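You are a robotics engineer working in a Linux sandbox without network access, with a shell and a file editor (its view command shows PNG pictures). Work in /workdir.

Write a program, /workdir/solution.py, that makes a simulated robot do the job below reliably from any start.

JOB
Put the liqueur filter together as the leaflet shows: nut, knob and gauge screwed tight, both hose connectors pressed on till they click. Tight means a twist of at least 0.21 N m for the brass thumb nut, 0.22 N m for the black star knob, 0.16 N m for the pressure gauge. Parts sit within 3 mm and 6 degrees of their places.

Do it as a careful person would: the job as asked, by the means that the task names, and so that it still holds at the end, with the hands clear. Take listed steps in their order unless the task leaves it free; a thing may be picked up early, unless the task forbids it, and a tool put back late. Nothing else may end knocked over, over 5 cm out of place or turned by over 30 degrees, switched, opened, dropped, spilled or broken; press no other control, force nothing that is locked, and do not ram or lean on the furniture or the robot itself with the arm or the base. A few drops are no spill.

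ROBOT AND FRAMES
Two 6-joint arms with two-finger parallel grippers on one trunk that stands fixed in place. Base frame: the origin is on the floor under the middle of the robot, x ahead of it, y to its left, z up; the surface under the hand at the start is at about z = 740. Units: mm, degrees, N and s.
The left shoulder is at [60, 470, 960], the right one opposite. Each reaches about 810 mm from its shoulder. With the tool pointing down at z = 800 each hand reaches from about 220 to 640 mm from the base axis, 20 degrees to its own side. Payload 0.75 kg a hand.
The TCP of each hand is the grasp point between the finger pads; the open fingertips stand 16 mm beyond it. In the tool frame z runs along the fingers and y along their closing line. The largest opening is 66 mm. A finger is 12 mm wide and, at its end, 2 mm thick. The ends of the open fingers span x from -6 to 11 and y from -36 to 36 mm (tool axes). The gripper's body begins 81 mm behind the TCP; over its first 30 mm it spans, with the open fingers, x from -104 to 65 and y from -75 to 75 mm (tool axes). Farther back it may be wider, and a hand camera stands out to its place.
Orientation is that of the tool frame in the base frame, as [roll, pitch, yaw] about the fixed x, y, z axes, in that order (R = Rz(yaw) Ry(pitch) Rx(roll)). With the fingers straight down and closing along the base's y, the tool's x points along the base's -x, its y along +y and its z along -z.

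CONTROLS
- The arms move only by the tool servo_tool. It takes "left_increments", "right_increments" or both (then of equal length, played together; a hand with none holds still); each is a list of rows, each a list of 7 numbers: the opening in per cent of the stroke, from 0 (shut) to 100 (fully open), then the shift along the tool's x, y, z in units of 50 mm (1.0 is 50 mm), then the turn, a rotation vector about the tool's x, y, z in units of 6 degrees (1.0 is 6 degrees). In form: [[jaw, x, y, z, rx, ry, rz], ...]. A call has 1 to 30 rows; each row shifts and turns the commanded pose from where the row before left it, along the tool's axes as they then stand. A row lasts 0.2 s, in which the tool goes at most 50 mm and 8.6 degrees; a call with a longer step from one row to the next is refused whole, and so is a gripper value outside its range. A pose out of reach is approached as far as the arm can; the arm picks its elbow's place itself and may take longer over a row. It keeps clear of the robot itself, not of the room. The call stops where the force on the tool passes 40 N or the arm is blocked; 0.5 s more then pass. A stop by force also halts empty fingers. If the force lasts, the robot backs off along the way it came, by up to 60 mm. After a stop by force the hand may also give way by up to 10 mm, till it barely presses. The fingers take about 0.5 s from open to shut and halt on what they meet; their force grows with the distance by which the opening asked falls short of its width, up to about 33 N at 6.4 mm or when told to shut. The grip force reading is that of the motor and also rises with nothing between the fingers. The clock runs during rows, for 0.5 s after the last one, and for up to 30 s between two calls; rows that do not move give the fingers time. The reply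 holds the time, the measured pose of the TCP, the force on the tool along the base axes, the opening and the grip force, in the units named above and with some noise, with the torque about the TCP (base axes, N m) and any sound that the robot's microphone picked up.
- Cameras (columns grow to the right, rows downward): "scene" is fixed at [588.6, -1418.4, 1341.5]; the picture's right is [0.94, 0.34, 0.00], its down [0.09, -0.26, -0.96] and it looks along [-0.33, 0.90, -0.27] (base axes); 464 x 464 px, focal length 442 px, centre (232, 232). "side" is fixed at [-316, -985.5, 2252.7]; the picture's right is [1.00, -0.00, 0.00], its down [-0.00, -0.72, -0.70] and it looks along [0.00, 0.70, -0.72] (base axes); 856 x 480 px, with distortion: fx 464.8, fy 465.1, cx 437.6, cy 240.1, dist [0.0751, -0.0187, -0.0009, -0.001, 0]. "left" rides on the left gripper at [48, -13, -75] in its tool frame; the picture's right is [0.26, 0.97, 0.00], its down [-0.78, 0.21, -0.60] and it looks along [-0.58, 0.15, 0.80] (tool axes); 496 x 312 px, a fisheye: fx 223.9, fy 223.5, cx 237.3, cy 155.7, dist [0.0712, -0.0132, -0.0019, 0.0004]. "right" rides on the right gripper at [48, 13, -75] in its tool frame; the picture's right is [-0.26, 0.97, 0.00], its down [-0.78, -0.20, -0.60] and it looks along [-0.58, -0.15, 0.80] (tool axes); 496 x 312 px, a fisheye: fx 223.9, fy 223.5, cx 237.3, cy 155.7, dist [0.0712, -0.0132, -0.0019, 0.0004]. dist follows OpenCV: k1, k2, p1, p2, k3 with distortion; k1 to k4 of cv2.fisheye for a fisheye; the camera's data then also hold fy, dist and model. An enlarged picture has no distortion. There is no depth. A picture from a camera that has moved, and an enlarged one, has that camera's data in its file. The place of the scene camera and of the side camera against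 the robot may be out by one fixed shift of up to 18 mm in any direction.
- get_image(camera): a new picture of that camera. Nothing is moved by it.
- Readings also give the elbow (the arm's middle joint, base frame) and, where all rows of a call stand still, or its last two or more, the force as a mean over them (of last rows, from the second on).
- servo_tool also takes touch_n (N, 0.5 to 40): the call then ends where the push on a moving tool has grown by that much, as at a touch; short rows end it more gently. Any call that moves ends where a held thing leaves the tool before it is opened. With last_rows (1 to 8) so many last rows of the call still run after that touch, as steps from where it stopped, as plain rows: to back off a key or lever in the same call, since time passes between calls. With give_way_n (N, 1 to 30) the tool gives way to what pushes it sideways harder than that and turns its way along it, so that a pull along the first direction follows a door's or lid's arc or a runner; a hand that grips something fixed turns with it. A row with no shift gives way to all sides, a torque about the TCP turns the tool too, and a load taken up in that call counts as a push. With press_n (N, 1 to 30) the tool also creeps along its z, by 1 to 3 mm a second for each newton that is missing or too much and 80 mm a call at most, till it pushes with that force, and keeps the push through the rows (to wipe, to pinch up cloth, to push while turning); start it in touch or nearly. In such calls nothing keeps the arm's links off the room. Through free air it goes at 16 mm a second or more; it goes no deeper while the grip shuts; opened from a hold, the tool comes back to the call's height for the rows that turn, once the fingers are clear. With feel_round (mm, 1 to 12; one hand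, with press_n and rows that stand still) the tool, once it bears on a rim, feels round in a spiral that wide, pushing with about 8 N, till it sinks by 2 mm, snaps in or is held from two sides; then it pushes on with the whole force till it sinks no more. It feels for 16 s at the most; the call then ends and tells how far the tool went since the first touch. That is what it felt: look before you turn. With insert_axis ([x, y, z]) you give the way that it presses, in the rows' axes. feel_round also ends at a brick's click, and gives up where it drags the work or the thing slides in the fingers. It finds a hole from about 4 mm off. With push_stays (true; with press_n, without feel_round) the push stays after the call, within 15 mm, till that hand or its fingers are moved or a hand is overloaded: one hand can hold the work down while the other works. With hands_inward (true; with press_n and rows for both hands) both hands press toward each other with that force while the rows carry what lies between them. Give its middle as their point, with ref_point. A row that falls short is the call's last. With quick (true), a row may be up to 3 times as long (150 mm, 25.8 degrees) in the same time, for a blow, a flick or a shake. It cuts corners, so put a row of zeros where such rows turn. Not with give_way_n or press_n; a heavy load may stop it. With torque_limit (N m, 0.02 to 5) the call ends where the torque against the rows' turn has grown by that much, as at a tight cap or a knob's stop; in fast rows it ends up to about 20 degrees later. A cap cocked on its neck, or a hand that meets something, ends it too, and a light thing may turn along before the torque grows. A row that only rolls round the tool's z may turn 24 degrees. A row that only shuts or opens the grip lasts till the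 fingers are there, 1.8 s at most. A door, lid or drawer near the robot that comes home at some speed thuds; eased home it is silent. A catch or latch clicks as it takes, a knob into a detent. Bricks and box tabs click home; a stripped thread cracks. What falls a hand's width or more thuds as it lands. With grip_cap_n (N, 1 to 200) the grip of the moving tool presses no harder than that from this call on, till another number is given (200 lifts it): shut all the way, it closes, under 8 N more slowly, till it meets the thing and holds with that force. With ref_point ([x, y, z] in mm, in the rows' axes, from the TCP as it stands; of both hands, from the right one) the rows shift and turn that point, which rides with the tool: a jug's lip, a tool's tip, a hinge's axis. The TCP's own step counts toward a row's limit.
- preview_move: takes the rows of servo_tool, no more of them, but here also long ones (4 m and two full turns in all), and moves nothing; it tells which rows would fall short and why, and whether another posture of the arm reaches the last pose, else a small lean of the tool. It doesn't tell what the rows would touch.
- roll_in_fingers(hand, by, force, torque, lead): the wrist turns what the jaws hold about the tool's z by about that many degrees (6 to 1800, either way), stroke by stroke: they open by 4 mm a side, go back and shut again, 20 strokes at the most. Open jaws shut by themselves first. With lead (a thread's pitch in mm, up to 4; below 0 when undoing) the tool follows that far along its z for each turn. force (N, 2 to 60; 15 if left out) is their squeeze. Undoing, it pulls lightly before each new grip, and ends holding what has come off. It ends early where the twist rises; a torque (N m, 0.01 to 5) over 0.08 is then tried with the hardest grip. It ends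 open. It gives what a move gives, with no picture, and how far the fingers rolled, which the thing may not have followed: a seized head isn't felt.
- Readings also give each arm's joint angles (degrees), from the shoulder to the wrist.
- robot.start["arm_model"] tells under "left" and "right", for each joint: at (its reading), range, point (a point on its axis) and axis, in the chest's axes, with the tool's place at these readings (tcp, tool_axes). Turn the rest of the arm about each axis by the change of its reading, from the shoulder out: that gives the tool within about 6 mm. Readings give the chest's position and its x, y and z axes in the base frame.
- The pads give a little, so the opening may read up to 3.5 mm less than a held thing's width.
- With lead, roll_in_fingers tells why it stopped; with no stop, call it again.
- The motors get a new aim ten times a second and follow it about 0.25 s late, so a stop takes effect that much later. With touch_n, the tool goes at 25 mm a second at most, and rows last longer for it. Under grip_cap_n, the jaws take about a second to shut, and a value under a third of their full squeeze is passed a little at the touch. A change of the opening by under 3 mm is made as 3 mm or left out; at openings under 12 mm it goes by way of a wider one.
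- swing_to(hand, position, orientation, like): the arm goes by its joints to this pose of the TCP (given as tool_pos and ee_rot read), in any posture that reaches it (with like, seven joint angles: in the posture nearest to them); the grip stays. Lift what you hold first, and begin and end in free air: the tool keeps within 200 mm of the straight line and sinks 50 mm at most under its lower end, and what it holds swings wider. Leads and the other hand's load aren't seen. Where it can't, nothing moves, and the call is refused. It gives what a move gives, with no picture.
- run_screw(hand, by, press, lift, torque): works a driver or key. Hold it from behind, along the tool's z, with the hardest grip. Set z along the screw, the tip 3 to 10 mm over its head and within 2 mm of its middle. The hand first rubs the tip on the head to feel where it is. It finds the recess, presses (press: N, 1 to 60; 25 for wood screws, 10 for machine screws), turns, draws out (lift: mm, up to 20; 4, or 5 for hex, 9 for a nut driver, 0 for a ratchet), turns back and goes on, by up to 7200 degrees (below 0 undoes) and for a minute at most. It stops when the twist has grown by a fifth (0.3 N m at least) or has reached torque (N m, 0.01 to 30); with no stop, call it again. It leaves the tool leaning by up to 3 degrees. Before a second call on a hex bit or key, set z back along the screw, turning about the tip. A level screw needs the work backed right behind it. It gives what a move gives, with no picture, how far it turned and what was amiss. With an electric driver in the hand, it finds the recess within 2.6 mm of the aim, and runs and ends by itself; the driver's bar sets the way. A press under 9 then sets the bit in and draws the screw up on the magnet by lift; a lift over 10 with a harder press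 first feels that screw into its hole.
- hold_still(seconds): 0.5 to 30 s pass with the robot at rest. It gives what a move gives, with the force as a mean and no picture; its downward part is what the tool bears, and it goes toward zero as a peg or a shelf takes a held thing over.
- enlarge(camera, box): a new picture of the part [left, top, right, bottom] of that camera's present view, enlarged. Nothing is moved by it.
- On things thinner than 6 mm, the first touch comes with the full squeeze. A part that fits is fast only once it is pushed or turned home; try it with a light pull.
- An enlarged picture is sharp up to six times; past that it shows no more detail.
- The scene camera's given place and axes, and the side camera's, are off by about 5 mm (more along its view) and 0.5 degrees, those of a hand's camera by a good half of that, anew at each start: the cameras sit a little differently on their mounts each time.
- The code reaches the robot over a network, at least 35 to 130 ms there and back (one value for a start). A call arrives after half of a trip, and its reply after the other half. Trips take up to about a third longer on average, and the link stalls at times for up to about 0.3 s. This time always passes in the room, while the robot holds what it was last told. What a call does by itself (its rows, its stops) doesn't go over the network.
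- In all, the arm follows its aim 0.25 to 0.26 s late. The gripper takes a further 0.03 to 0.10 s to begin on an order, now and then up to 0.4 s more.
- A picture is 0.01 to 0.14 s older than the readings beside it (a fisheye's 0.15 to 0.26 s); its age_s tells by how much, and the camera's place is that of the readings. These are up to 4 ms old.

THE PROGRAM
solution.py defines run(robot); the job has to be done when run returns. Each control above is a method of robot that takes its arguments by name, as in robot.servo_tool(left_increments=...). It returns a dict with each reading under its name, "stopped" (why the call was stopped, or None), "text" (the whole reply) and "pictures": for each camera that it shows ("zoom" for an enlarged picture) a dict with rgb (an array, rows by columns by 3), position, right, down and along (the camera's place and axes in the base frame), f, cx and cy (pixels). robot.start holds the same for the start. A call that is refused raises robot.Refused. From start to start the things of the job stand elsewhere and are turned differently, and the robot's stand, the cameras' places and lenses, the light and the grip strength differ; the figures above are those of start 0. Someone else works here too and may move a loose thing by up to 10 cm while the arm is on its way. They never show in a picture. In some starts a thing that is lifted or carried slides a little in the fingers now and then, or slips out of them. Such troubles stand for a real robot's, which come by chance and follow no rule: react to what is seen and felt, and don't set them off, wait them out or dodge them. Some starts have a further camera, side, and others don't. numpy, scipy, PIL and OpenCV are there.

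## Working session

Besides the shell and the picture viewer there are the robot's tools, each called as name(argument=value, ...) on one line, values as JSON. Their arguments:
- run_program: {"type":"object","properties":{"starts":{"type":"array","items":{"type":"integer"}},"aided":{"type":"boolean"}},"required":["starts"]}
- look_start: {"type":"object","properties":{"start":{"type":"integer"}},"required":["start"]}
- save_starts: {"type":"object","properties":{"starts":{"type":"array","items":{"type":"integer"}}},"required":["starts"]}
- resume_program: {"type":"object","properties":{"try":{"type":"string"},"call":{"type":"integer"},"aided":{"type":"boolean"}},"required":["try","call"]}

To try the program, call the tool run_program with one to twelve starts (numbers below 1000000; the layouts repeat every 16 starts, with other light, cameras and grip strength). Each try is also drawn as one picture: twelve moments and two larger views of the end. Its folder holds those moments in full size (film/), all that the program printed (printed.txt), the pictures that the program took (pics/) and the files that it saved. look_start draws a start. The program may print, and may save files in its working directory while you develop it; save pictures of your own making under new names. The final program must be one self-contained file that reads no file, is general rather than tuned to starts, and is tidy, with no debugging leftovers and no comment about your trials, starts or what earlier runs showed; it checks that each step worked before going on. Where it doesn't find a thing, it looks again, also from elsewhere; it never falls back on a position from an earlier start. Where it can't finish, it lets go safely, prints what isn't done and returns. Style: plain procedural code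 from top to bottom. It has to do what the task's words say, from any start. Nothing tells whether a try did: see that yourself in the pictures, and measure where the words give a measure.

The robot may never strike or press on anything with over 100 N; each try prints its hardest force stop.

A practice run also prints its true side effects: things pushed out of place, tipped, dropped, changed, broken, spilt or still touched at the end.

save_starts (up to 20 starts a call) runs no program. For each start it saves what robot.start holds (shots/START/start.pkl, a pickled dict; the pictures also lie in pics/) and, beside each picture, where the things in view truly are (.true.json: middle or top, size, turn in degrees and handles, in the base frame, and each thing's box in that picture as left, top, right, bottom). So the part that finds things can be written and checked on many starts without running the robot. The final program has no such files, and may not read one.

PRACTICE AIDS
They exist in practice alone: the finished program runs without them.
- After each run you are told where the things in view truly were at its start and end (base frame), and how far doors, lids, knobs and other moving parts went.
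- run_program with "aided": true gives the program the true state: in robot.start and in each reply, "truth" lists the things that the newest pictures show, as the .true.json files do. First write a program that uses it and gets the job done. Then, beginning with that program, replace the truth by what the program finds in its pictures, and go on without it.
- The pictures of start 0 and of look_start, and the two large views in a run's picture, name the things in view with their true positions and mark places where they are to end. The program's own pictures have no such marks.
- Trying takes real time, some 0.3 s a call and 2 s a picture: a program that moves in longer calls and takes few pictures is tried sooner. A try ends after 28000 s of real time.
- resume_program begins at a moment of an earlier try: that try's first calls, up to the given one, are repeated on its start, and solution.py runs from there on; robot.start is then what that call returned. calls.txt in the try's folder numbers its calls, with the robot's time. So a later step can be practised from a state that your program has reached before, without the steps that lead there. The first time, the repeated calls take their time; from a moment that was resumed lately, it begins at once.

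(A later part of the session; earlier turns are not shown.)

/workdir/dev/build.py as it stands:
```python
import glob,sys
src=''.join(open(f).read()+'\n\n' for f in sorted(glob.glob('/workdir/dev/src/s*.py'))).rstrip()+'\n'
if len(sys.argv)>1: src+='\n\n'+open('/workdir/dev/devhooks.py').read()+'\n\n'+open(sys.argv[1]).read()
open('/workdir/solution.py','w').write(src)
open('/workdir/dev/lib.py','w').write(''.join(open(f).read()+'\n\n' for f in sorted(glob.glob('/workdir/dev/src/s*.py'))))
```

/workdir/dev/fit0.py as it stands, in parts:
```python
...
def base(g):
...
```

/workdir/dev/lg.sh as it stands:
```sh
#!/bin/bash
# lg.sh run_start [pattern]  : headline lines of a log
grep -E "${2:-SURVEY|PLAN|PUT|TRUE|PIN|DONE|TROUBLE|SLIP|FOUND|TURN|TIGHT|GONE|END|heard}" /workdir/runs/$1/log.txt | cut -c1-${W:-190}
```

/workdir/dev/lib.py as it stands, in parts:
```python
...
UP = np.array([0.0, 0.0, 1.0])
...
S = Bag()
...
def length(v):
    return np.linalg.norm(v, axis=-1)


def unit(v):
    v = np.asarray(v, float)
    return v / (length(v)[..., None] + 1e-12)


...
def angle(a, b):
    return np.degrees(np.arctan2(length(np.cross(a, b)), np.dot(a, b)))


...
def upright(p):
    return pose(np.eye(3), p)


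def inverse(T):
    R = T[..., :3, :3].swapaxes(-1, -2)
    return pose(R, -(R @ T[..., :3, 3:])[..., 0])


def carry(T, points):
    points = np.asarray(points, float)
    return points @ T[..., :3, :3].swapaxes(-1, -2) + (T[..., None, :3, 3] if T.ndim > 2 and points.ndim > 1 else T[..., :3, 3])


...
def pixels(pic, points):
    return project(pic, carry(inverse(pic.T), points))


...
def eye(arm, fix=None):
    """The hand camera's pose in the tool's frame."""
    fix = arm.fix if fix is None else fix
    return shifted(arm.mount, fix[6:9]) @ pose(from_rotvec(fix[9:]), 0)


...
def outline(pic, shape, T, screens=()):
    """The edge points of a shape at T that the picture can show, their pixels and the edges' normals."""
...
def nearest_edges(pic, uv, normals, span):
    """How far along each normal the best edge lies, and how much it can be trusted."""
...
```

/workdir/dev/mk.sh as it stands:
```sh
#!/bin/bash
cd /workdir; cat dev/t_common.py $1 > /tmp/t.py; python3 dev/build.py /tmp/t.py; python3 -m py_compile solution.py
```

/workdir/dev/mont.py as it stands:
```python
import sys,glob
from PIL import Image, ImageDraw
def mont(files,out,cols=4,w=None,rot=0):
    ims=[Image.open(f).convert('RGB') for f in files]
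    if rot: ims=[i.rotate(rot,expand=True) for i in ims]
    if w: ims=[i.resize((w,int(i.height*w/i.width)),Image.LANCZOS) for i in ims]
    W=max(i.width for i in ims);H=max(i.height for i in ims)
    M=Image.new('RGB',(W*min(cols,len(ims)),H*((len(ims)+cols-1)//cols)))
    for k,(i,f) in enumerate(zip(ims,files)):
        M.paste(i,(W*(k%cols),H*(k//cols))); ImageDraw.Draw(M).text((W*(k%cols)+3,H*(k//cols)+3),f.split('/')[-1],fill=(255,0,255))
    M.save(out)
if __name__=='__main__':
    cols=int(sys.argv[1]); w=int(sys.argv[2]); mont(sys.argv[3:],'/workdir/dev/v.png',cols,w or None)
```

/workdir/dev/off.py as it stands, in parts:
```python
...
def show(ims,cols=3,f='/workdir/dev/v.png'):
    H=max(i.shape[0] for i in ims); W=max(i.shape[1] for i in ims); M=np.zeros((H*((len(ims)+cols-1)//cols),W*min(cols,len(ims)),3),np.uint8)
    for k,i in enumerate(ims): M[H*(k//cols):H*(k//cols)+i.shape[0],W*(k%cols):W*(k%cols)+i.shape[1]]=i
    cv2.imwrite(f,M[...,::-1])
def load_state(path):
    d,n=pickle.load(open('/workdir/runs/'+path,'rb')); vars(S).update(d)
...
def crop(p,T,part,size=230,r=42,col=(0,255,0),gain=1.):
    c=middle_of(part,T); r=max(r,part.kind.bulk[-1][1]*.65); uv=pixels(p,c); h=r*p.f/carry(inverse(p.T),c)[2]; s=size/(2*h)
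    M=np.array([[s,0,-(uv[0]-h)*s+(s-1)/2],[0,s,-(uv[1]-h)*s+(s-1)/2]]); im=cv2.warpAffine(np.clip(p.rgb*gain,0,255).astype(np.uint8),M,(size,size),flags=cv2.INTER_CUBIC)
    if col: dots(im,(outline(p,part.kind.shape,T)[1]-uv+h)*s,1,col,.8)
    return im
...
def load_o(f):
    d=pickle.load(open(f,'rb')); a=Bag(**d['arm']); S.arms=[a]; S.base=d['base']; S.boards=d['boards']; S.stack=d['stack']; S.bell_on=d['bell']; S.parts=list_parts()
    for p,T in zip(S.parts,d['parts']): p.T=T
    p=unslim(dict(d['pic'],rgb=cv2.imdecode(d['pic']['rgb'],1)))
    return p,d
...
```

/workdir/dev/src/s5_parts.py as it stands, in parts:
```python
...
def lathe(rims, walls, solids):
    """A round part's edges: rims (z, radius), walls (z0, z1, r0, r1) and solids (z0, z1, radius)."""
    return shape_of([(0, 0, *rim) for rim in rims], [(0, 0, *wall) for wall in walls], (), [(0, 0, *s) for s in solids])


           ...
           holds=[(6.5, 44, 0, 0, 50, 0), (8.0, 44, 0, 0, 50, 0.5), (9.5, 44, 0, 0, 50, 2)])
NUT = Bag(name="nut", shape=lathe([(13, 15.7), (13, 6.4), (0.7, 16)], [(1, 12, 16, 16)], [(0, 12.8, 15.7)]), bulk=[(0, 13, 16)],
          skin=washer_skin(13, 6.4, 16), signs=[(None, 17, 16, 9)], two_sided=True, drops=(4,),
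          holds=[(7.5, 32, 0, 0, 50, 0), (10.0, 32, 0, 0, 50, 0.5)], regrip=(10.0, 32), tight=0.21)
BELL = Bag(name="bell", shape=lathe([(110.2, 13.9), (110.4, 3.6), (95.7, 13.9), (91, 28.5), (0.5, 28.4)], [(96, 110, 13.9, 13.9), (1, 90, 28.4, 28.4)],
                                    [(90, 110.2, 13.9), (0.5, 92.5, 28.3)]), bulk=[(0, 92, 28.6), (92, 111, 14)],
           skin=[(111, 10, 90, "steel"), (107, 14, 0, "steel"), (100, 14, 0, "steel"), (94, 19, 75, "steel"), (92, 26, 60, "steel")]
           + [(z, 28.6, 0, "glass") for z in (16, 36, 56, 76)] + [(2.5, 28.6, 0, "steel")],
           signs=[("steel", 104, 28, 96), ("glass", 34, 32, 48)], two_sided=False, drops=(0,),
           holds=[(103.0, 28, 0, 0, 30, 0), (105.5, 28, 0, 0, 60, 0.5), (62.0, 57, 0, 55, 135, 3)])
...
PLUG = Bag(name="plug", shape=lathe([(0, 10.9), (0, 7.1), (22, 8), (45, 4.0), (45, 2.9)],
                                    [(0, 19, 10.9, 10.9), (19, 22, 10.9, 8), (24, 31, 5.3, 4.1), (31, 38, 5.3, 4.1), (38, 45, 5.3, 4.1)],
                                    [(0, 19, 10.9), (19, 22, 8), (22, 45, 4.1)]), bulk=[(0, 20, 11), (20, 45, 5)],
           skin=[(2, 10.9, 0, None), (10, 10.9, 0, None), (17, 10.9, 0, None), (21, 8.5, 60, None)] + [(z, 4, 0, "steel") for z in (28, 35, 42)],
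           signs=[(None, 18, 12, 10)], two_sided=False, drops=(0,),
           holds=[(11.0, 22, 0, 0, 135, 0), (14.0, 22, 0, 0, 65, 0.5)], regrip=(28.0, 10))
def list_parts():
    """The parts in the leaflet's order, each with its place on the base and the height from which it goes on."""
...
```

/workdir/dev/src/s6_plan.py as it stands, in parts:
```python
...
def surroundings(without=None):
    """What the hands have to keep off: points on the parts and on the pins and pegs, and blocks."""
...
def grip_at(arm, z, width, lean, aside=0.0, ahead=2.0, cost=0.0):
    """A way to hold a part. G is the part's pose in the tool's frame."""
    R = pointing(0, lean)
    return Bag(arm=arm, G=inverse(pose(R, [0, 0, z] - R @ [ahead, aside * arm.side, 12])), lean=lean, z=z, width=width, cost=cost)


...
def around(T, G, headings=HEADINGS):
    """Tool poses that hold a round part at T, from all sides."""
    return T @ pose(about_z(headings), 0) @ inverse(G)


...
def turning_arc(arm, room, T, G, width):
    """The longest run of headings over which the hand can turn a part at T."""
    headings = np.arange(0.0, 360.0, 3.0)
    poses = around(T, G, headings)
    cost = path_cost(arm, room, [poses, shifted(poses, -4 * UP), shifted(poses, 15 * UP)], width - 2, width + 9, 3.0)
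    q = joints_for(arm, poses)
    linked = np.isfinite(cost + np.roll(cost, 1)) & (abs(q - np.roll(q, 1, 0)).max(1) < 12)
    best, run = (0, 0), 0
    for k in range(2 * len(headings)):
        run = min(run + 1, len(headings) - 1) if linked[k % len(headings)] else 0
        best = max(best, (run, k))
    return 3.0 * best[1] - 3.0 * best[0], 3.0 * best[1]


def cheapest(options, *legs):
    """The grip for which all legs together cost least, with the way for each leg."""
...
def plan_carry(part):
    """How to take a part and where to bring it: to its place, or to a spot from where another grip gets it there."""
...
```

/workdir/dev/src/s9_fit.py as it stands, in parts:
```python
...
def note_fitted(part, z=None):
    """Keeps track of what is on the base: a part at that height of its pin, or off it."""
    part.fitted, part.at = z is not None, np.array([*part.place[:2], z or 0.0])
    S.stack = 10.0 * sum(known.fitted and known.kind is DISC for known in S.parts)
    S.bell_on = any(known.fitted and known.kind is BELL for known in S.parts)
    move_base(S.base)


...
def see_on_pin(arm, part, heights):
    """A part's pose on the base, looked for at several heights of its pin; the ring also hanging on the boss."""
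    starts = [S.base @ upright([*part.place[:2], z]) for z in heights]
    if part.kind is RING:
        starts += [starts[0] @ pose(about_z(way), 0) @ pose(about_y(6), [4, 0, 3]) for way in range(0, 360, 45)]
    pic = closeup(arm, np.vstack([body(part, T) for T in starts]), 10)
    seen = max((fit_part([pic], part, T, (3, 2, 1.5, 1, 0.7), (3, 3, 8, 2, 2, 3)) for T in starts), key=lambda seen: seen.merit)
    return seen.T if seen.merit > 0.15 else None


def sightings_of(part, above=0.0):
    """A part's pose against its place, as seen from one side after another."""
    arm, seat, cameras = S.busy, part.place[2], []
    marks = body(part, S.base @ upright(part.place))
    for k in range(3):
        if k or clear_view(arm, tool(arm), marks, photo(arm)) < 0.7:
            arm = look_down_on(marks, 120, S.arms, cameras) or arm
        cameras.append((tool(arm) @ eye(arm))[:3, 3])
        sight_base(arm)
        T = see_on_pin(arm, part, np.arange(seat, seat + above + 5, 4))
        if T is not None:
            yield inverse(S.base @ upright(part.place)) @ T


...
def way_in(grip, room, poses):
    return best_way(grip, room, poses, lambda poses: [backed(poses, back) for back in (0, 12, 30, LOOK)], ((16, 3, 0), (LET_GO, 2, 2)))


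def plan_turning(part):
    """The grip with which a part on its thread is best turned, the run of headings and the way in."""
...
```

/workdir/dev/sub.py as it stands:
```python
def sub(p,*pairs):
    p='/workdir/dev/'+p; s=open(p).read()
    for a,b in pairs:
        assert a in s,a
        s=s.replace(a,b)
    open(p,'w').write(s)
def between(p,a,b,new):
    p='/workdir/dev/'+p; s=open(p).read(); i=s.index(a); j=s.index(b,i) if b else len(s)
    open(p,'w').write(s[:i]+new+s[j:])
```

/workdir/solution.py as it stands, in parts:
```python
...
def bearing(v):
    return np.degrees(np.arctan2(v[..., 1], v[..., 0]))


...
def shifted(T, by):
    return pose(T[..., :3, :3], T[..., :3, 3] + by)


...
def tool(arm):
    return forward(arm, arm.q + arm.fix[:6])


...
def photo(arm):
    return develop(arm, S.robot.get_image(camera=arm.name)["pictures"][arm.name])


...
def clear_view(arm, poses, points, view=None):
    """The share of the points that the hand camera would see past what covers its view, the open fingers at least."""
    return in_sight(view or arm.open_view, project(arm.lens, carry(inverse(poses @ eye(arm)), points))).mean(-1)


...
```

```bash
cd /workdir/dev && python3 mont.py 4 380 ../runs/027_start32/o0410_pin.jpg ../runs/027_start32/o0420_pin.jpg $(ls ../runs/027_start33/o*_pin.jpg | tail -1) $(ls ../runs/027_start39/o*_pin.jpg | tail -1); grep -E "HAND|LOOK" ../runs/027_start3[2369]/log.txt | grep -A3 "LOOK brass" | cut -c1-220
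```

```text
../runs/027_start32/log.txt:LOOK brass thumb nut m0.56 s0.84 moved[-0.9  0.1 -0.6] err[ 5.9  3.7 -0.7] tilt 26.0/26 true on base [ -45.7 -299.5   12. ]
../runs/027_start32/log.txt:LOOK brass thumb nut m0.52 s0.83 moved[0.4 0.1 0.1] err[ 6.2  3.8 -0.5] tilt 26.3/26 true on base [ -45.7 -299.5   12. ]
../runs/027_start32/log.txt:HAND True m0.30 s0.75 G[ 3.7 -0.3 12.7] ax[-0.63  0.   -0.77] err[6.3 4.  0. ] tilt 26.1/26 true on base [ -46.5 -300.6   69. ]
../runs/027_start32/log.txt:HAND True m0.28 s0.78 G[ 3.9 -0.3 12.5] ax[-0.64  0.   -0.77] err[ 6.   4.2 -0.4] tilt 0.6/0 true on base [  2.3  -1.6 176. ]
../runs/027_start33/log.txt:LOOK red seal ring m0.63 s0.73 moved[-1.2 -0.3 -0.1] err[-3.9  0.5  0. ] tilt 0.1/0 true on base [116.4 234.4  13. ]
--
../runs/027_start33/log.txt:LOOK brass thumb nut m0.59 s0.80 moved[-1.2  0.1 -1.5] err[-0.4  0.9 -1.4] tilt 22.4/21 true on base [-185.4 -131.2   12. ]
../runs/027_start33/log.txt:LOOK brass thumb nut m0.52 s0.79 moved[-0.4 -0.   0.2] err[-0.8  0.9 -1.2] tilt 22.3/21 true on base [-185.4 -131.2   12. ]
../runs/027_start33/log.txt:HAND True m0.42 s0.84 G[ 3.4 -0.1 15.1] ax[-0.34 -0.   -0.94] err[-1.7 -0.1 -1.9] tilt 22.6/22 true on base [-180.6 -133.1   71. ]
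../runs/027_start33/log.txt:HAND True m0.46 s0.85 G[ 3.4 -0.  15. ] ax[-0.34 -0.01 -0.94] err[-1.4  1.2 -1.4] tilt 0.4/0 true on base [  0.   0. 175.]
../runs/027_start36/log.txt:LOOK red seal ring m0.66 s0.82 moved[ 0.1  0.6 -0.8] err[-2.1  3.7 -0.7] tilt 0.6/0 true on base [-227.  -112.1   13. ]
--
../runs/027_start36/log.txt:LOOK brass thumb nut m0.57 s0.74 moved[-0.1 -0.1 -2.5] err[ 1.8  1.9 -1.7] tilt 0.3/0 true on base [194.5 -49.   15. ]
../runs/027_start36/log.txt:LOOK brass thumb nut m0.54 s0.72 moved[-0.1  0.2  0.1] err[ 1.7  2.1 -1.6] tilt 0.3/0 true on base [194.5 -49.   15. ]
../runs/027_start36/log.txt:HAND True m0.50 s0.88 G[ 2.1  0.  14.8] ax[-0.18 -0.   -0.98] err[ 2.3  2.  -2.2] tilt 0.6/1 true on base [196.1 -46.7  68. ]
../runs/027_start36/log.txt:HAND True m0.46 s0.80 G[ 2.1  0.  14.8] ax[-0.18  0.   -0.98] err[-0.7  2.6 -2.6] tilt 0.3/0 true on base [ -1.5   2.8 179. ]
../runs/027_start39/log.txt:LOOK red seal ring m0.53 s0.71 moved[1.  0.2 1.6] err[ 1.6 -3.   1.7] tilt 0.2/0 true on base [266.4 142.5  13. ]
--
../runs/027_start39/log.txt:LOOK brass thumb nut m0.37 s0.76 moved[ 0.1  0.1 -1.8] err[-2.8 -2.1 -0.7] tilt 33.0/32 true on base [-292.5 -119.8   13. ]
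../runs/027_start39/log.txt:LOOK brass thumb nut m0.28 s0.70 moved[ 0.3 -0.3 -0.1] err[-2.5 -2.4 -0.8] tilt 33.1/32 true on base [-292.5 -119.8   13. ]
../runs/027_start39/log.txt:HAND True m0.28 s0.78 G[ 2.9 -0.1 14.1] ax[-0.39  0.01 -0.92] err[-2.7 -2.4 -1.4] tilt 31.8/31 true on base [-294.7 -119.9   73. ]
../runs/027_start39/log.txt:HAND True m0.42 s0.80 G[ 2.9 -0.1 14.2] ax[-0.39  0.01 -0.92] err[-0.7 -2.1 -1.7] tilt 0.4/1 true on base [ -2.2  -0.  179. ]
```

View /workdir/dev/v.png

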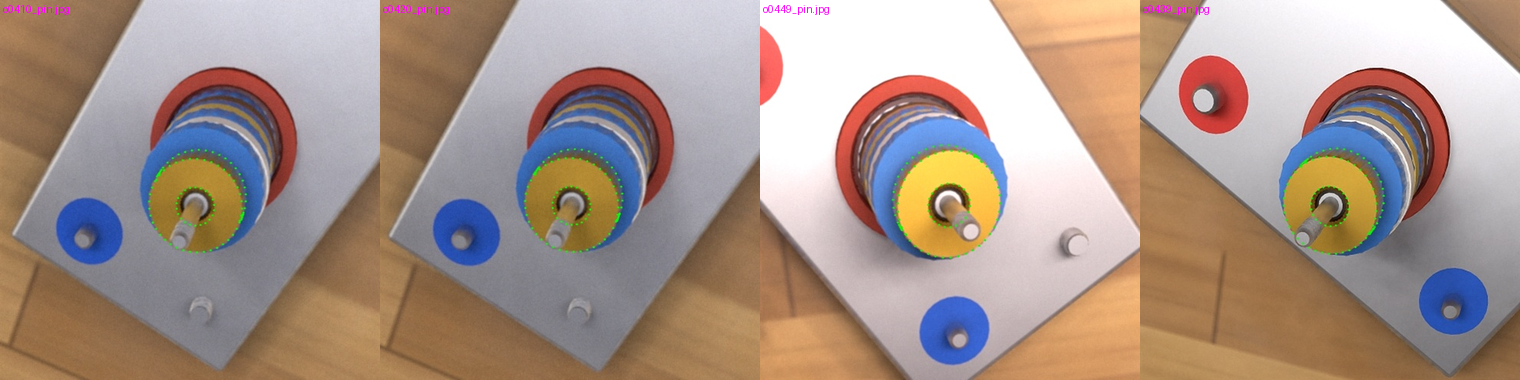

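```bash
cd /workdir/dev && python3 - <<'E'
import json,glob
seen={}
for f in sorted(glob.glob('../shots/*/pics/*side.true.json')+glob.glob('../shots/*/pics/*scene.true.json')):
    d=json.load(open(f)); d=d if isinstance(d,list) else d.get('things',d)
    for t in d:
        seen.setdefault(t['name'],[]).append((t.get('size'),t.get('centre',t.get('middle'))[2],t.get('tilt')))
for k,v in seen.items(): print(k,v[:7])
E
cat d2.py
```

```text
filter base [([180.0, 115.0, 158.0], 819.0, 0), ([180.0, 115.0, 158.0], 819.0, 0), ([180.0, 115.0, 158.0], 819.0, 0), ([180.0, 115.0, 158.0], 819.0, 0), ([180.0, 115.0, 158.0], 819.0, 0), ([180.0, 115.0, 158.0], 819.0, 0), ([180.0, 115.0, 158.0], 819.0, 0)]
red seal ring [([60.0, 60.0, 8.0], 748.0, 9), ([60.0, 60.0, 8.0], 748.0, 9), ([60.0, 60.0, 8.0], 753.0, 0), ([60.0, 60.0, 8.0], 753.0, 0), ([60.0, 60.0, 8.0], 753.0, 0), ([60.0, 60.0, 8.0], 753.0, 0), ([60.0, 60.0, 8.0], 753.0, 0)]
blue spacer disc [([44.0, 44.0, 10.0], 745.0, 0), ([44.0, 44.0, 10.0], 752.0, 21), ([44.0, 44.0, 10.0], 754.0, 0), ([44.0, 44.0, 10.0], 754.0, 0), ([44.0, 44.0, 10.0], 745.0, 0), ([44.0, 44.0, 10.0], 752.0, 21), ([44.0, 44.0, 10.0], 754.0, 0)]
brown filter pad [([44.0, 44.0, 10.0], 754.0, 0), ([44.0, 44.0, 10.0], 754.0, 0), ([44.0, 44.0, 10.0], 754.0, 0), ([44.0, 44.0, 10.0], 754.0, 0), ([44.0, 44.0, 10.0], 754.0, 0), ([44.0, 44.0, 10.0], 754.0, 0), ([44.0, 44.0, 10.0], 754.0, 0)]
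yellow filter pad [([44.0, 44.0, 10.0], 754.0, 0), ([44.0, 44.0, 10.0], 754.0, 0), ([44.0, 44.0, 10.0], 754.0, 0), ([44.0, 44.0, 10.0], 754.0, 0), ([44.0, 44.0, 10.0], 754.0, 0), ([44.0, 44.0, 10.0], 754.0, 0), ([44.0, 44.0, 10.0], 754.0, 0)]
white filter pad [([44.0, 44.0, 10.0], 754.0, 0), ([44.0, 44.0, 10.0], 754.0, 0), ([44.0, 44.0, 10.0], 745.0, 0), ([44.0, 44.0, 10.0], 745.0, 0), ([44.0, 44.0, 10.0], 745.0, 0), ([44.0, 44.0, 10.0], 745.0, 0), ([44.0, 44.0, 10.0], 754.0, 0)]
clear filter bell [([57.0, 57.0, 111.0], 804.0, 0), ([57.0, 57.0, 111.0], 804.0, 0), ([57.0, 57.0, 111.0], 804.0, 0), ([57.0, 57.0, 111.0], 804.0, 0), ([57.0, 57.0, 111.0], 804.0, 0), ([57.0, 57.0, 111.0], 804.0, 0), ([57.0, 57.0, 111.0], 769.0, 90)]
brass thumb nut [([32.0, 32.0, 13.0], 752.0, 26), ([32.0, 32.0, 13.0], 752.0, 26), ([32.0, 32.0, 13.0], 752.0, 21), ([32.0, 32.0, 13.0], 752.0, 21), ([32.0, 32.0, 13.0], 755.0, 0), ([32.0, 32.0, 13.0], 755.0, 0), ([32.0, 32.0, 13.0], 755.0, 0)]
black star knob [([38.0, 38.0, 21.0], 750.0, 0), ([38.0, 38.0, 21.0], 750.0, 0), ([38.0, 38.0, 21.0], 750.0, 0), ([38.0, 38.0, 21.0], 750.0, 0), ([38.0, 38.0, 21.0], 750.0, 0), ([38.0, 38.0, 21.0], 750.0, 0), ([38.0, 38.0, 21.0], 759.0, 0)]
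pressure gauge [([40.0, 40.0, 32.0], 765.0, 0), ([40.0, 40.0, 32.0], 765.0, 0), ([40.0, 40.0, 32.0], 760.0, 92), ([40.0, 40.0, 32.0], 760.0, 92), ([40.0, 40.0, 32.0], 765.0, 0), ([40.0, 40.0, 32.0], 765.0, 0), ([40.0, 40.0, 32.0], 765.0, 0)]
red hose connector [([22.0, 22.0, 45.0], 760.0, 90), ([22.0, 22.0, 45.0], 760.0, 90), ([22.0, 22.0, 45.0], 760.0, 90), ([22.0, 22.0, 45.0], 760.0, 90), ([22.0, 22.0, 45.0], 760.0, 90), ([22.0, 22.0, 45.0], 760.0, 90), ([22.0, 22.0, 45.0], 760.0, 90)]
blue hose connector [([22.0, 22.0, 45.0], 760.0, 90), ([22.0, 22.0, 45.0], 760.0, 90), ([22.0, 22.0, 45.0], 751.0, 90), ([22.0, 22.0, 45.0], 751.0, 90), ([22.0, 22.0, 45.0], 751.0, 90), ([22.0, 22.0, 45.0], 751.0, 90), ([22.0, 22.0, 45.0], 760.0, 90)]
fittings board [([170.0, 250.0, 18.0], 749.0, 0), ([170.0, 250.0, 18.0], 749.0, 0), ([170.0, 250.0, 18.0], 749.0, 0), ([170.0, 250.0, 18.0], 749.0, 0), ([170.0, 250.0, 18.0], 749.0, 0), ([170.0, 250.0, 18.0], 749.0, 0), ([170.0, 250.0, 18.0], 749.0, 0)]
disc board [([240.0, 250.0, 9.0], 744.0, 0), ([240.0, 250.0, 9.0], 744.0, 0), ([240.0, 250.0, 9.0], 744.0, 0), ([240.0, 250.0, 9.0], 744.0, 0), ([240.0, 250.0, 9.0], 744.0, 0), ([240.0, 250.0, 9.0], 744.0, 0), ([240.0, 250.0, 9.0], 744.0, 0)]
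from off import *
import glob,collections
# per-rim (dr,dz) by joint least squares over views of level parts
MAIN=dict(disc=-.15,gauge=-.15,bell=-.25)
V=collections.defaultdict(list)
for f in sorted(sum([glob.glob(g) for g in sys.argv[1:]],[])):
    p,d=load_o(f)
    if d['T'] is None or abs(d['T'][2,2])<.9995: continue
    part=which(d); T=rested(part,turned(d['T'],swing(d['T'][:3,2],UP),middle_of(part,d['T']))[None])[0]
    T=fit_part([p],part,T,(2,1.5,1),(.3,.3,8,3,3,2)).T
    pts,uv,n=outline(p,part.kind.shape,T); px=p.f/length(T[:3,3]-p.T[:3,3]); off,tr=nearest_edges(p,uv,n,1.3*px)
    L=carry(inverse(T),pts); rad=unit(L*[1,1,0])
    g=lambda v:((pixels(p,carry(T,L+.1*v))-uv)*n).sum(1)/.1/px
    V[part.kind.name].append((L,off/px,tr,g(rad),g(UP),g(np.eye(3)[0]),g(np.eye(3)[1]),T[2,3]-rested(part,T[None])[0][2,3]))
for name,views in V.items():
    L=np.vstack([v[0] for v in views]); sh=[p.kind for p in S.parts if p.kind.name==name][0].shape
    key=lambda L:[(round(z,1),round(r,1) if name!='knob' else 0) for z,r in zip(L[:,2],length(L[:,:2]))]
    rims=sorted(set(key(sh.points))); nv=len(views); N=2*len(rims)+1+3*nv; A=[];b=[];w=[]
    for k,(L,off,tr,gr,gz,gx,gy,dz) in enumerate(views):
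        for i,kk in enumerate(key(L)):
            a=np.zeros(N)
            if kk in rims: j=rims.index(kk); a[2*j],a[2*j+1]=gr[i],gz[i]
            else: a[2*len(rims)]=gr[i]
            a[N-3*nv+3*k:N-3*nv+3*k+3]=gx[i],gy[i],gz[i]; A.append(a); b.append(off[i]+gz[i]*dz-(gr[i]*MAIN.get(name,0) if kk not in rims else 0)); w.append(tr[i])
    A,b,w=map(np.array,(A,b,w)); P=np.diag(1/np.r_[[1.]*(2*len(rims)+1),[3,3,3]*nv]**2); x=np.zeros(N)
    if name in MAIN: P[2*len(rims),2*len(rims)]=1e5
    for it in range(8):
        W=w/(1+((b-A@x)/.2)**2)/.6**2; x=np.linalg.solve(A.T@(A*W[:,None])+P,A.T@(W*b))
    print(name,nv,'wall dr %.2f'%x[2*len(rims)],'res %.2f'%np.median(abs(b-A@x)[w>.5]))
    for j,r in enumerate(rims): m=A[:,2*j]!=0; print('   z,r',*r,'-> dz %.2f dr %.2f'%(x[2*j+1],x[2*j]),'n',m.sum(),'trust %.2f'%w[m].mean() if m.any() else '','good %.2f'%(w[m]*(abs(b-A@x)[m]<.25)).mean() if m.any() else '')
    print('   dz of views',x[N-3*nv+2::3].round(1))
```

```bash
cd /workdir/dev && cat > g2.py <<'E'
from off import *
import glob
ims=[]
for run in ('027_start32','027_start33','027_start36','027_start39'):
    fs=sorted(glob.glob(f'../runs/{run}/o*_pin.p'))[-2:]
    for f in fs:
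        p,d=load_o(f); part=S.parts[8]
        t=[t for t in d['truth'] if t['name']==part.name][0]
        T=S.base@upright([0,0,t['centre'][2]-740-6.5])
        pts,uv,n=outline(p,part.kind.shape,T); px=p.f/length(T[:3,3]-p.T[:3,3]); off,tr=nearest_edges(p,uv,n,1.3*px)
        L=carry(inverse(T),pts); rad=unit(L*[1,1,0]); g=lambda v:((pixels(p,carry(T,L+.1*v))-uv)*n).sum(1)/.1
        out=[]
        for z,r in ((13,15.7),(13,6.4)):
            m=(abs(L[:,2]-z)<.01)&(abs(length(L[:,:2])-r)<.01)
            A=np.c_[g(rad),g(np.eye(3)[0]),g(np.eye(3)[1])][m]; x=np.linalg.lstsq(A*tr[m,None],off[m]*tr[m],rcond=None)[0]; out.append(x)
        print(run,f[-12:],t['centre'],length(T[:3,3]-p.T[:3,3]).round(),angle(p.T[:3,3]-T[:3,3],UP).round(),out)
    ims.append(crop(p,T,part,420,24))
show(ims,4)
E
python3 g2.py
```

```text
027_start32 /o0428_pin.p [442.0, 110.0, 854.0] 354.0 16.0 [array([-0.08, -0.08,  0.44]), array([-0.56, -0.45,  0.06])]
027_start32 /o0437_pin.p [442.0, 110.0, 854.0] 356.0 16.0 [array([-0.1 , -0.19,  0.33]), array([-0.51, -0.45, -0.05])]
027_start33 /o0441_pin.p [426.0, -145.0, 854.0] 312.0 13.0 [array([-0.09, -0.2 , -0.18]), array([-0.09, -0.13, -0.19])]
027_start33 /o0449_pin.p [426.0, -145.0, 854.0] 312.0 13.0 [array([-0.08, -0.25, -0.18]), array([-0.08, -0.18, -0.19])]
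027_start36 /o0427_pin.p [451.0, -35.0, 854.0] 283.0 22.0 [array([-0.09,  0.72, -0.4 ]), array([-0.47,  0.37, -0.87])]
027_start36 /o0435_pin.p [451.0, -35.0, 854.0] 284.0 22.0 [array([-0.08,  0.61, -0.32]), array([-0.47,  0.31, -0.79])]
027_start39 /o0431_pin.p [374.0, 16.0, 854.0] 338.0 18.0 [array([-0.08,  0.03,  0.44]), array([-0.1 ,  0.04,  0.61])]
027_start39 /o0439_pin.p [374.0, 16.0, 854.0] 339.0 18.0 [array([-0.08, -0.06,  0.39]), array([-0.11, -0.05,  0.57])]
```

View /workdir/dev/v.png

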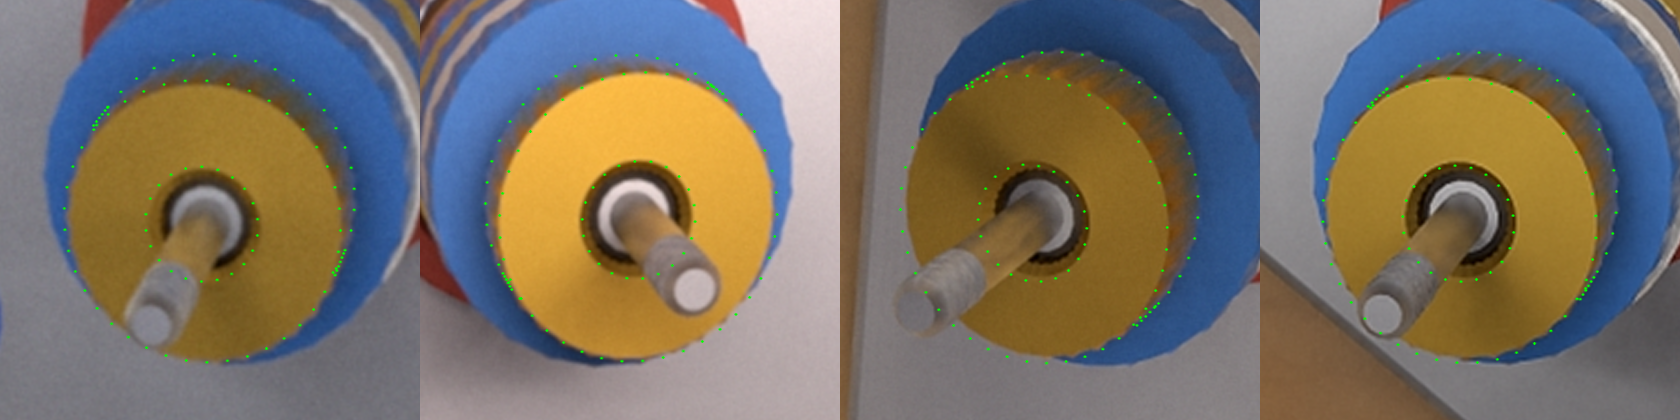

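```bash
cd /workdir/dev && stat -c '%y %n' ../runs/027_start32/state_0.pkl ../runs/027_start32/state_on8.pkl ../runs/027_start32/log.txt ../runs/027_start39/state_0.pkl ../runs/027_start39/log.txt ../solution.py; python3 - <<'E'
from sub import *
sub('src/s6_plan.py',("[poses, shifted(poses, -4 * UP), shifted(poses, 15 * UP)], width - 2, width + 9, 3.0)","[poses, shifted(poses, -2 * UP), shifted(poses, 15 * UP)], width - 2, width + 9, 1.5)"))
sub('src/s5_parts.py',("lathe([(13, 15.7), (13, 6.4), (0.7, 16)]","lathe([(13, 15.6), (13, 6.3), (0.7, 16)]"))
sub('src/s9_fit.py',("        if k or clear_view(arm, tool(arm), marks, photo(arm)) < 0.7:","        if k or length(tool(arm)[:3, 3] - marks.mean(0)) > 170 or clear_view(arm, tool(arm), marks, photo(arm)) < 0.7:"),
 ("(3, 3, 8, 2, 2, 3)) for T in starts)","(3, 3, 8, 1.5, 1.5, 3)) for T in starts)"))
E
python3 build.py >/dev/null
cat > g1.py <<'E'
from off import *
import sys,time
for run in ('027_start32','027_start33','027_start36','027_start39'):
    load_state(run+'/state_on8.pkl')
    for p,q in zip(S.parts,list_parts()): p.kind=q.kind; p.shunned=[]
    print(run,S.base[:3,3],bearing(S.base[:,0]))
    for part in S.parts[8:]:
        t=time.time()
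        if part.kind is not NUT:
            try: r=plan_carry(part); print('  ',part.name,r.grip.arm.name,r.grip.lean,r.grip.z,round(r.cost,1),None if r.stop is None else r.stop[:3,3],round(time.time()-t,1))
            except Trouble as e: print('  ',part.name,e)
        note_fitted(part,part.place[2]+(4 if part.kind is PLUG else 0)); t=time.time()
        try:
            if part.kind is PLUG:
                room=surroundings(part); options=[grip_at(arm,*PLUG.regrip,lean) for lean in (0,10,-10,20,-20,30,-30,45) for arm in S.arms]
                b=cheapest(options,lambda grip:way_in(grip,room,around(part.T,grip.G))); print('      press',b and (b.grip.arm.name,b.grip.lean,b.cost))
            elif part.kind is not BELL:
                p=plan_turning(part); print('      turn',p.grip.arm.name,p.grip.lean,p.first,p.last,p.way.opening,round(time.time()-t,1))
        except Trouble as e: print('  ',part.name,e)
E
python3 g1.py
```

```text
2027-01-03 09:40:31.541568747 +0000 ../runs/027_start32/state_0.pkl
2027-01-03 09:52:32.398996031 +0000 ../runs/027_start32/state_on8.pkl
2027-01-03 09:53:14.173596621 +0000 ../runs/027_start32/log.txt
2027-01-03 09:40:37.893568979 +0000 ../runs/027_start39/state_0.pkl
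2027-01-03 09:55:16.111021173 +0000 ../runs/027_start39/log.txt
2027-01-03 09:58:26.482821556 +0000 ../solution.py
027_start32 [448.44 112.77 740.  ] -10.220041590256415
      turn left 0 159.0 495.0 48 0.1
   clear filter bell left 40.0 105.5 4.6 None 0.4
   black star knob right 40.0 15.0 4.6 None 0.4
      turn left 0 159.0 495.0 52.5 0.0
   pressure gauge left 30.0 23.0 2.3 None 0.7
      turn left 8 525.0 615.0 56 0.2
   red hose connector right 65.0 14.0 18.2 None 20.1
      press ('left', 10, np.float64(0.10405827263267454))
   blue hose connector right 55.0 11.0 7.9 None 0.3
      press ('right', 45, np.float64(2.121578993449511))
027_start33 [ 425.19 -143.56  740.  ] 33.225253312607535
      turn right 0 201.0 537.0 48 0.0
   clear filter bell right 5.0 103.0 0.2 None 0.1
   black star knob right 5.0 12.0 0.4 None 0.1
      turn right 0 201.0 537.0 52.5 0.0
   pressure gauge right -90.0 23.0 13.4 [300.14  -4.   760.  ] 12.8
      turn right 8 564.0 615.0 56 0.2
   red hose connector right 45.0 11.0 7.4 None 0.5
      press ('right', 10, np.float64(0.10405827263267454))
   blue hose connector right 65.0 11.0 16.2 None 3.8
      press ('right', -10, np.float64(0.12927178923634666))
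027_start36 [449.47 -32.51 740.  ] -99.06784197213234
      turn right 8 408.0 606.0 48 0.1
   clear filter bell right 55.0 105.5 6.5 None 0.4
   black star knob right 15.0 12.0 1.3 None 0.2
      turn right 8 432.0 582.0 52.5 0.1
   pressure gauge right 10.0 23.0 0.5 None 0.1
      turn right 8 516.0 615.0 56 0.2
   red hose connector right 50.0 11.0 7.6 None 0.3
      press ('left', 10, np.float64(0.10405827263267454))
   blue hose connector right 50.0 11.0 9.3 None 0.4
      press ('right', 10, np.float64(0.10405827263267454))
027_start39 [372.45  13.33 740.  ] 62.329406071071396
      turn left 0 75.0 414.0 48 0.1
   clear filter bell right 15.0 103.0 0.6 None 0.1
   black star knob right 5.0 12.0 0.4 None 0.1
      turn left 0 75.0 414.0 52.5 0.0
   pressure gauge right 50.0 23.0 6.7 None 0.6
      turn left 8 516.0 615.0 56 0.2
   red hose connector right 60.0 11.0 11.4 None 0.3
      press ('right', 10, np.float64(0.10405827263267454))
   blue hose connector right 50.0 11.0 7.3 None 0.3
      press ('left', 10, np.float64(0.11092449884704034))
```

```bash
cd /workdir && grep STATE runs/027_start3[26]/log.txt | grep on8; echo "def run(robot): resume(robot,'027_start32/state_on8.pkl',upto=14)" > dev/t_res.py; dev/mk.sh dev/t_res.py
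```

```text
runs/027_start32/log.txt:STATE on8 call 394
runs/027_start36/log.txt:STATE on8 call 395
```

resume_program(try="027_start32", call=394, aided=true)

```text
start 32: the program ran to its end; ended at 1478 s after 535 calls; force stops 0; side effects: none; picture: runs/028_start32/film.png
truly, at the start (base frame, mm): filter base middle [442.0, 110.0, 819.0], turned -10.0 degrees; red seal ring middle [324.0, 448.0, 748.0], turned 87.0 degrees; blue spacer disc middle [445.0, 523.0, 745.0], turned 116.0 degrees; brown filter pad middle [481.0, 295.0, 754.0], turned -131.0 degrees; blue spacer disc middle [608.0, 257.0, 752.0], turned -98.0 degrees; yellow filter pad middle [560.0, 365.0, 754.0], turned -90.0 degrees; blue spacer disc middle [502.0, 365.0, 754.0], turned -94.0 degrees; white filter pad middle [432.0, 449.0, 754.0], turned -176.0 degrees; blue spacer disc middle [404.0, 347.0, 754.0], turned 118.0 degrees; clear filter bell middle [553.0, -46.0, 804.0], turned 84.0 degrees; brass thumb nut middle [345.0, -177.0, 752.0], turned -72.0 degrees; black star knob middle [415.0, -275.0, 750.0], turned -96.0 degrees; pressure gauge middle [462.0, -86.0, 765.0], turned -40.0 degrees; red hose connector middle [415.0, -155.0, 760.0], turned 19.0 degrees; blue hose connector middle [558.0, -124.0, 760.0], turned -167.0 degrees; fittings board middle [478.0, -125.0, 749.0], turned -90.0 degrees
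truly, at the end (base frame, mm): filter base middle [442.0, 109.0, 819.0], turned -11.0 degrees; red seal ring middle [443.0, 109.0, 770.0], turned -2.0 degrees; blue spacer disc middle [442.0, 109.0, 777.0], turned 91.0 degrees; brown filter pad middle [443.0, 110.0, 787.0], turned -89.0 degrees; blue spacer disc middle [442.0, 109.0, 797.0], turned -102.0 degrees; yellow filter pad middle [442.0, 109.0, 807.0], turned -89.0 degrees; blue spacer disc middle [442.0, 109.0, 817.0], turned -35.0 degrees; white filter pad middle [443.0, 110.0, 827.0], turned 94.0 degrees; blue spacer disc middle [443.0, 109.0, 837.0], turned 149.0 degrees; clear filter bell middle [442.0, 108.0, 829.0], turned 115.0 degrees; brass thumb nut middle [442.0, 109.0, 848.0], turned 160.0 degrees; black star knob middle [442.0, 109.0, 895.0], turned 173.0 degrees; pressure gauge middle [513.0, 128.0, 782.0], turned -84.0 degrees; red hose connector middle [372.0, 94.0, 789.0], turned -73.0 degrees; blue hose connector middle [502.0, 70.0, 789.0], turned -98.0 degrees; disc board middle [478.0, 365.0, 744.0], turned -90.0 degrees
```

```bash
cd /workdir; dev/lg.sh 028_start32 | cut -c1-200; cat runs/028_start32/printed.txt
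```

```text
TURN left 0 159.0 495.0
PIN brass thumb nut m0.59 s0.80 (array([0.4, 0.4, 3.7]), np.float64(0.4)) err[ 7.1  3.5 -1.8] tilt 0.4/0 true on base [  0.   0. 114.]
TIGHT True 197 0.08
TIGHT True 74 0.08
PIN brass thumb nut m0.56 s0.76 (array([ 0.1,  0.1, -2.1]), np.float64(1.3)) err[ 5.9  3.3 -1.6] tilt 1.3/0 true on base [  0.   0. 108.]
TRUE brass thumb nut [  0.    0.  101.5] tilt 0 yaw 161.0 base [443.0, 110.0, 819.0] -10.0
DONE 8 brass thumb nut 726
PLAN clear filter bell left lean 40.0 z105.5 open 48 cost 4.6 stop None
PUT True 31.9 drop 0
TRUE clear filter bell [ 0.2 -1.  34.5] tilt 1 yaw 115.0 base [443.0, 110.0, 819.0] -10.0
PIN clear filter bell m0.29 s0.52 (array([ 0.1, -1.3,  0.6]), np.float64(0.6)) err[6.3 3.6 0.1] tilt 0.6/0 true on base [-0.8 -1.2 90. ]
TRUE clear filter bell [-0.8 -1.2 34.5] tilt 0 yaw 115.0 base [443.0, 110.0, 819.0] -10.0
DONE 9 clear filter bell 800
PLAN black star knob right lean 40.0 z15.0 open 55.5 cost 4.6 stop None
PUT True 151.7 drop 3
TRUE black star knob [  0.6   2.1 153.5] tilt 13 yaw 176.0 base [443.0, 110.0, 819.0] -10.0
TURN left 0 159.0 495.0
PIN black star knob m0.57 s0.80 (array([0.6, 0.7, 4.6]), np.float64(0.3)) err[ 6.3  4.1 -0.9] tilt 0.3/0 true on base [  0.   0. 161.]
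TIGHT True 183 0.06
TIGHT True 74 0.06
PIN black star knob m0.69 s0.92 (array([ 0.6,  0.7, -1.5]), np.float64(0.4)) err[ 6.3  3.6 -1. ] tilt 0.4/0 true on base [  0.   0. 155.]
TRUE black star knob [  0.    0.  144.5] tilt 0 yaw 173.0 base [443.0, 110.0, 819.0] -10.0
DONE 10 black star knob 991
PLAN pressure gauge left lean 30.0 z23.0 open 60 cost 2.3 stop None
PUT True 28.7 drop 2
TRUE pressure gauge [65.5 31.9 31. ] tilt 0 yaw -88.0 base [443.0, 110.0, 819.0] -10.0
TURN left 8 525.0 615.0
PIN pressure gauge m0.46 s0.66 (array([0. , 0.2, 3.6]), np.float64(0.3)) err[ 6.2  3.9 -1.4] tilt 0.3/0 true on base [65.5 31.9 47. ]
TIGHT False 72 0.06
TIGHT False 74 0.06
TIGHT False 21 0.08
TIGHT True 74 0.08
TIGHT True 74 0.08
PIN pressure gauge m0.34 s0.48 (array([ 0.6,  1.1, -0.4]), np.float64(1.5)) err[ 6.7  4.  -0.4] tilt 1.5/0 true on base [65.5 31.9 42. ]
TRUE pressure gauge [65.5 31.9 26. ] tilt 0 yaw -84.0 base [443.0, 110.0, 819.0] -10.0
DONE 11 pressure gauge 1282
PLAN red hose connector right lean 65.0 z14.0 open 29 cost 18.2 stop None
PUT True 29.6 drop 0
TRUE red hose connector [-66.2 -27.9  31.5] tilt 1 yaw -72.0 base [443.0, 110.0, 819.0] -10.0
PIN red hose connector m0.23 s0.65 (array([ 0.1, -0. ,  5.6]), np.float64(1.2)) err[5.4 4.1 0.1] tilt 1.2/1 true on base [-66.2 -27.9  54. ]
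  859 1368s l bear<press_home<fit_in r5 T[-66.4 -27.9  65.5] F[ 1. -2. 18.] Tz-0.02 w9.4  {'heard': 'snap'}
PIN red hose connector m0.17 s0.53 (array([-0.6, -0.1,  0.9]), np.float64(0.7)) err[4.9 4.  0.4] tilt 0.7/1 true on base [-66.2 -27.9  49. ]
TRUE red hose connector [-66.2 -27.9  26.5] tilt 1 yaw -73.0 base [443.0, 110.0, 819.0] -10.0
DONE 12 red hose connector 1376
PLAN blue hose connector right lean 55.0 z11.0 open 42 cost 7.9 stop None
PLAN blue hose connector right lean 65.0 z11.0 open 42 cost 9.9 stop None
PUT True 27.9 drop 0
TRUE blue hose connector [ 66.3 -26.8  29.5] tilt 2 yaw -97.0 base [442.0, 109.0, 819.0] -11.0
PIN blue hose connector m0.16 s0.30 (array([0.2, 1. , 9.3]), np.float64(0.1)) err[6.2 3.6 5.8] tilt 0.1/2 true on base [ 66.3 -26.8  52. ]
  916 1461s l bear<press_home<fit_in r5 T[ 68.5 -20.2  69.1] F[ 1. -1. 18.] Tz-0.05 w9.4  {'heard': 'snap'}
PIN blue hose connector m0.32 s0.64 (array([0.3, 0.1, 0. ]), np.float64(1.4)) err[ 6.2  3.3 -0.5] tilt 1.4/1 true on base [ 66.3 -26.8  49. ]
TRUE blue hose connector [ 66.3 -26.8  26.5] tilt 1 yaw -98.0 base [442.0, 109.0, 819.0] -11.0
DONE 13 blue hose connector 1472
END 1478.0
```

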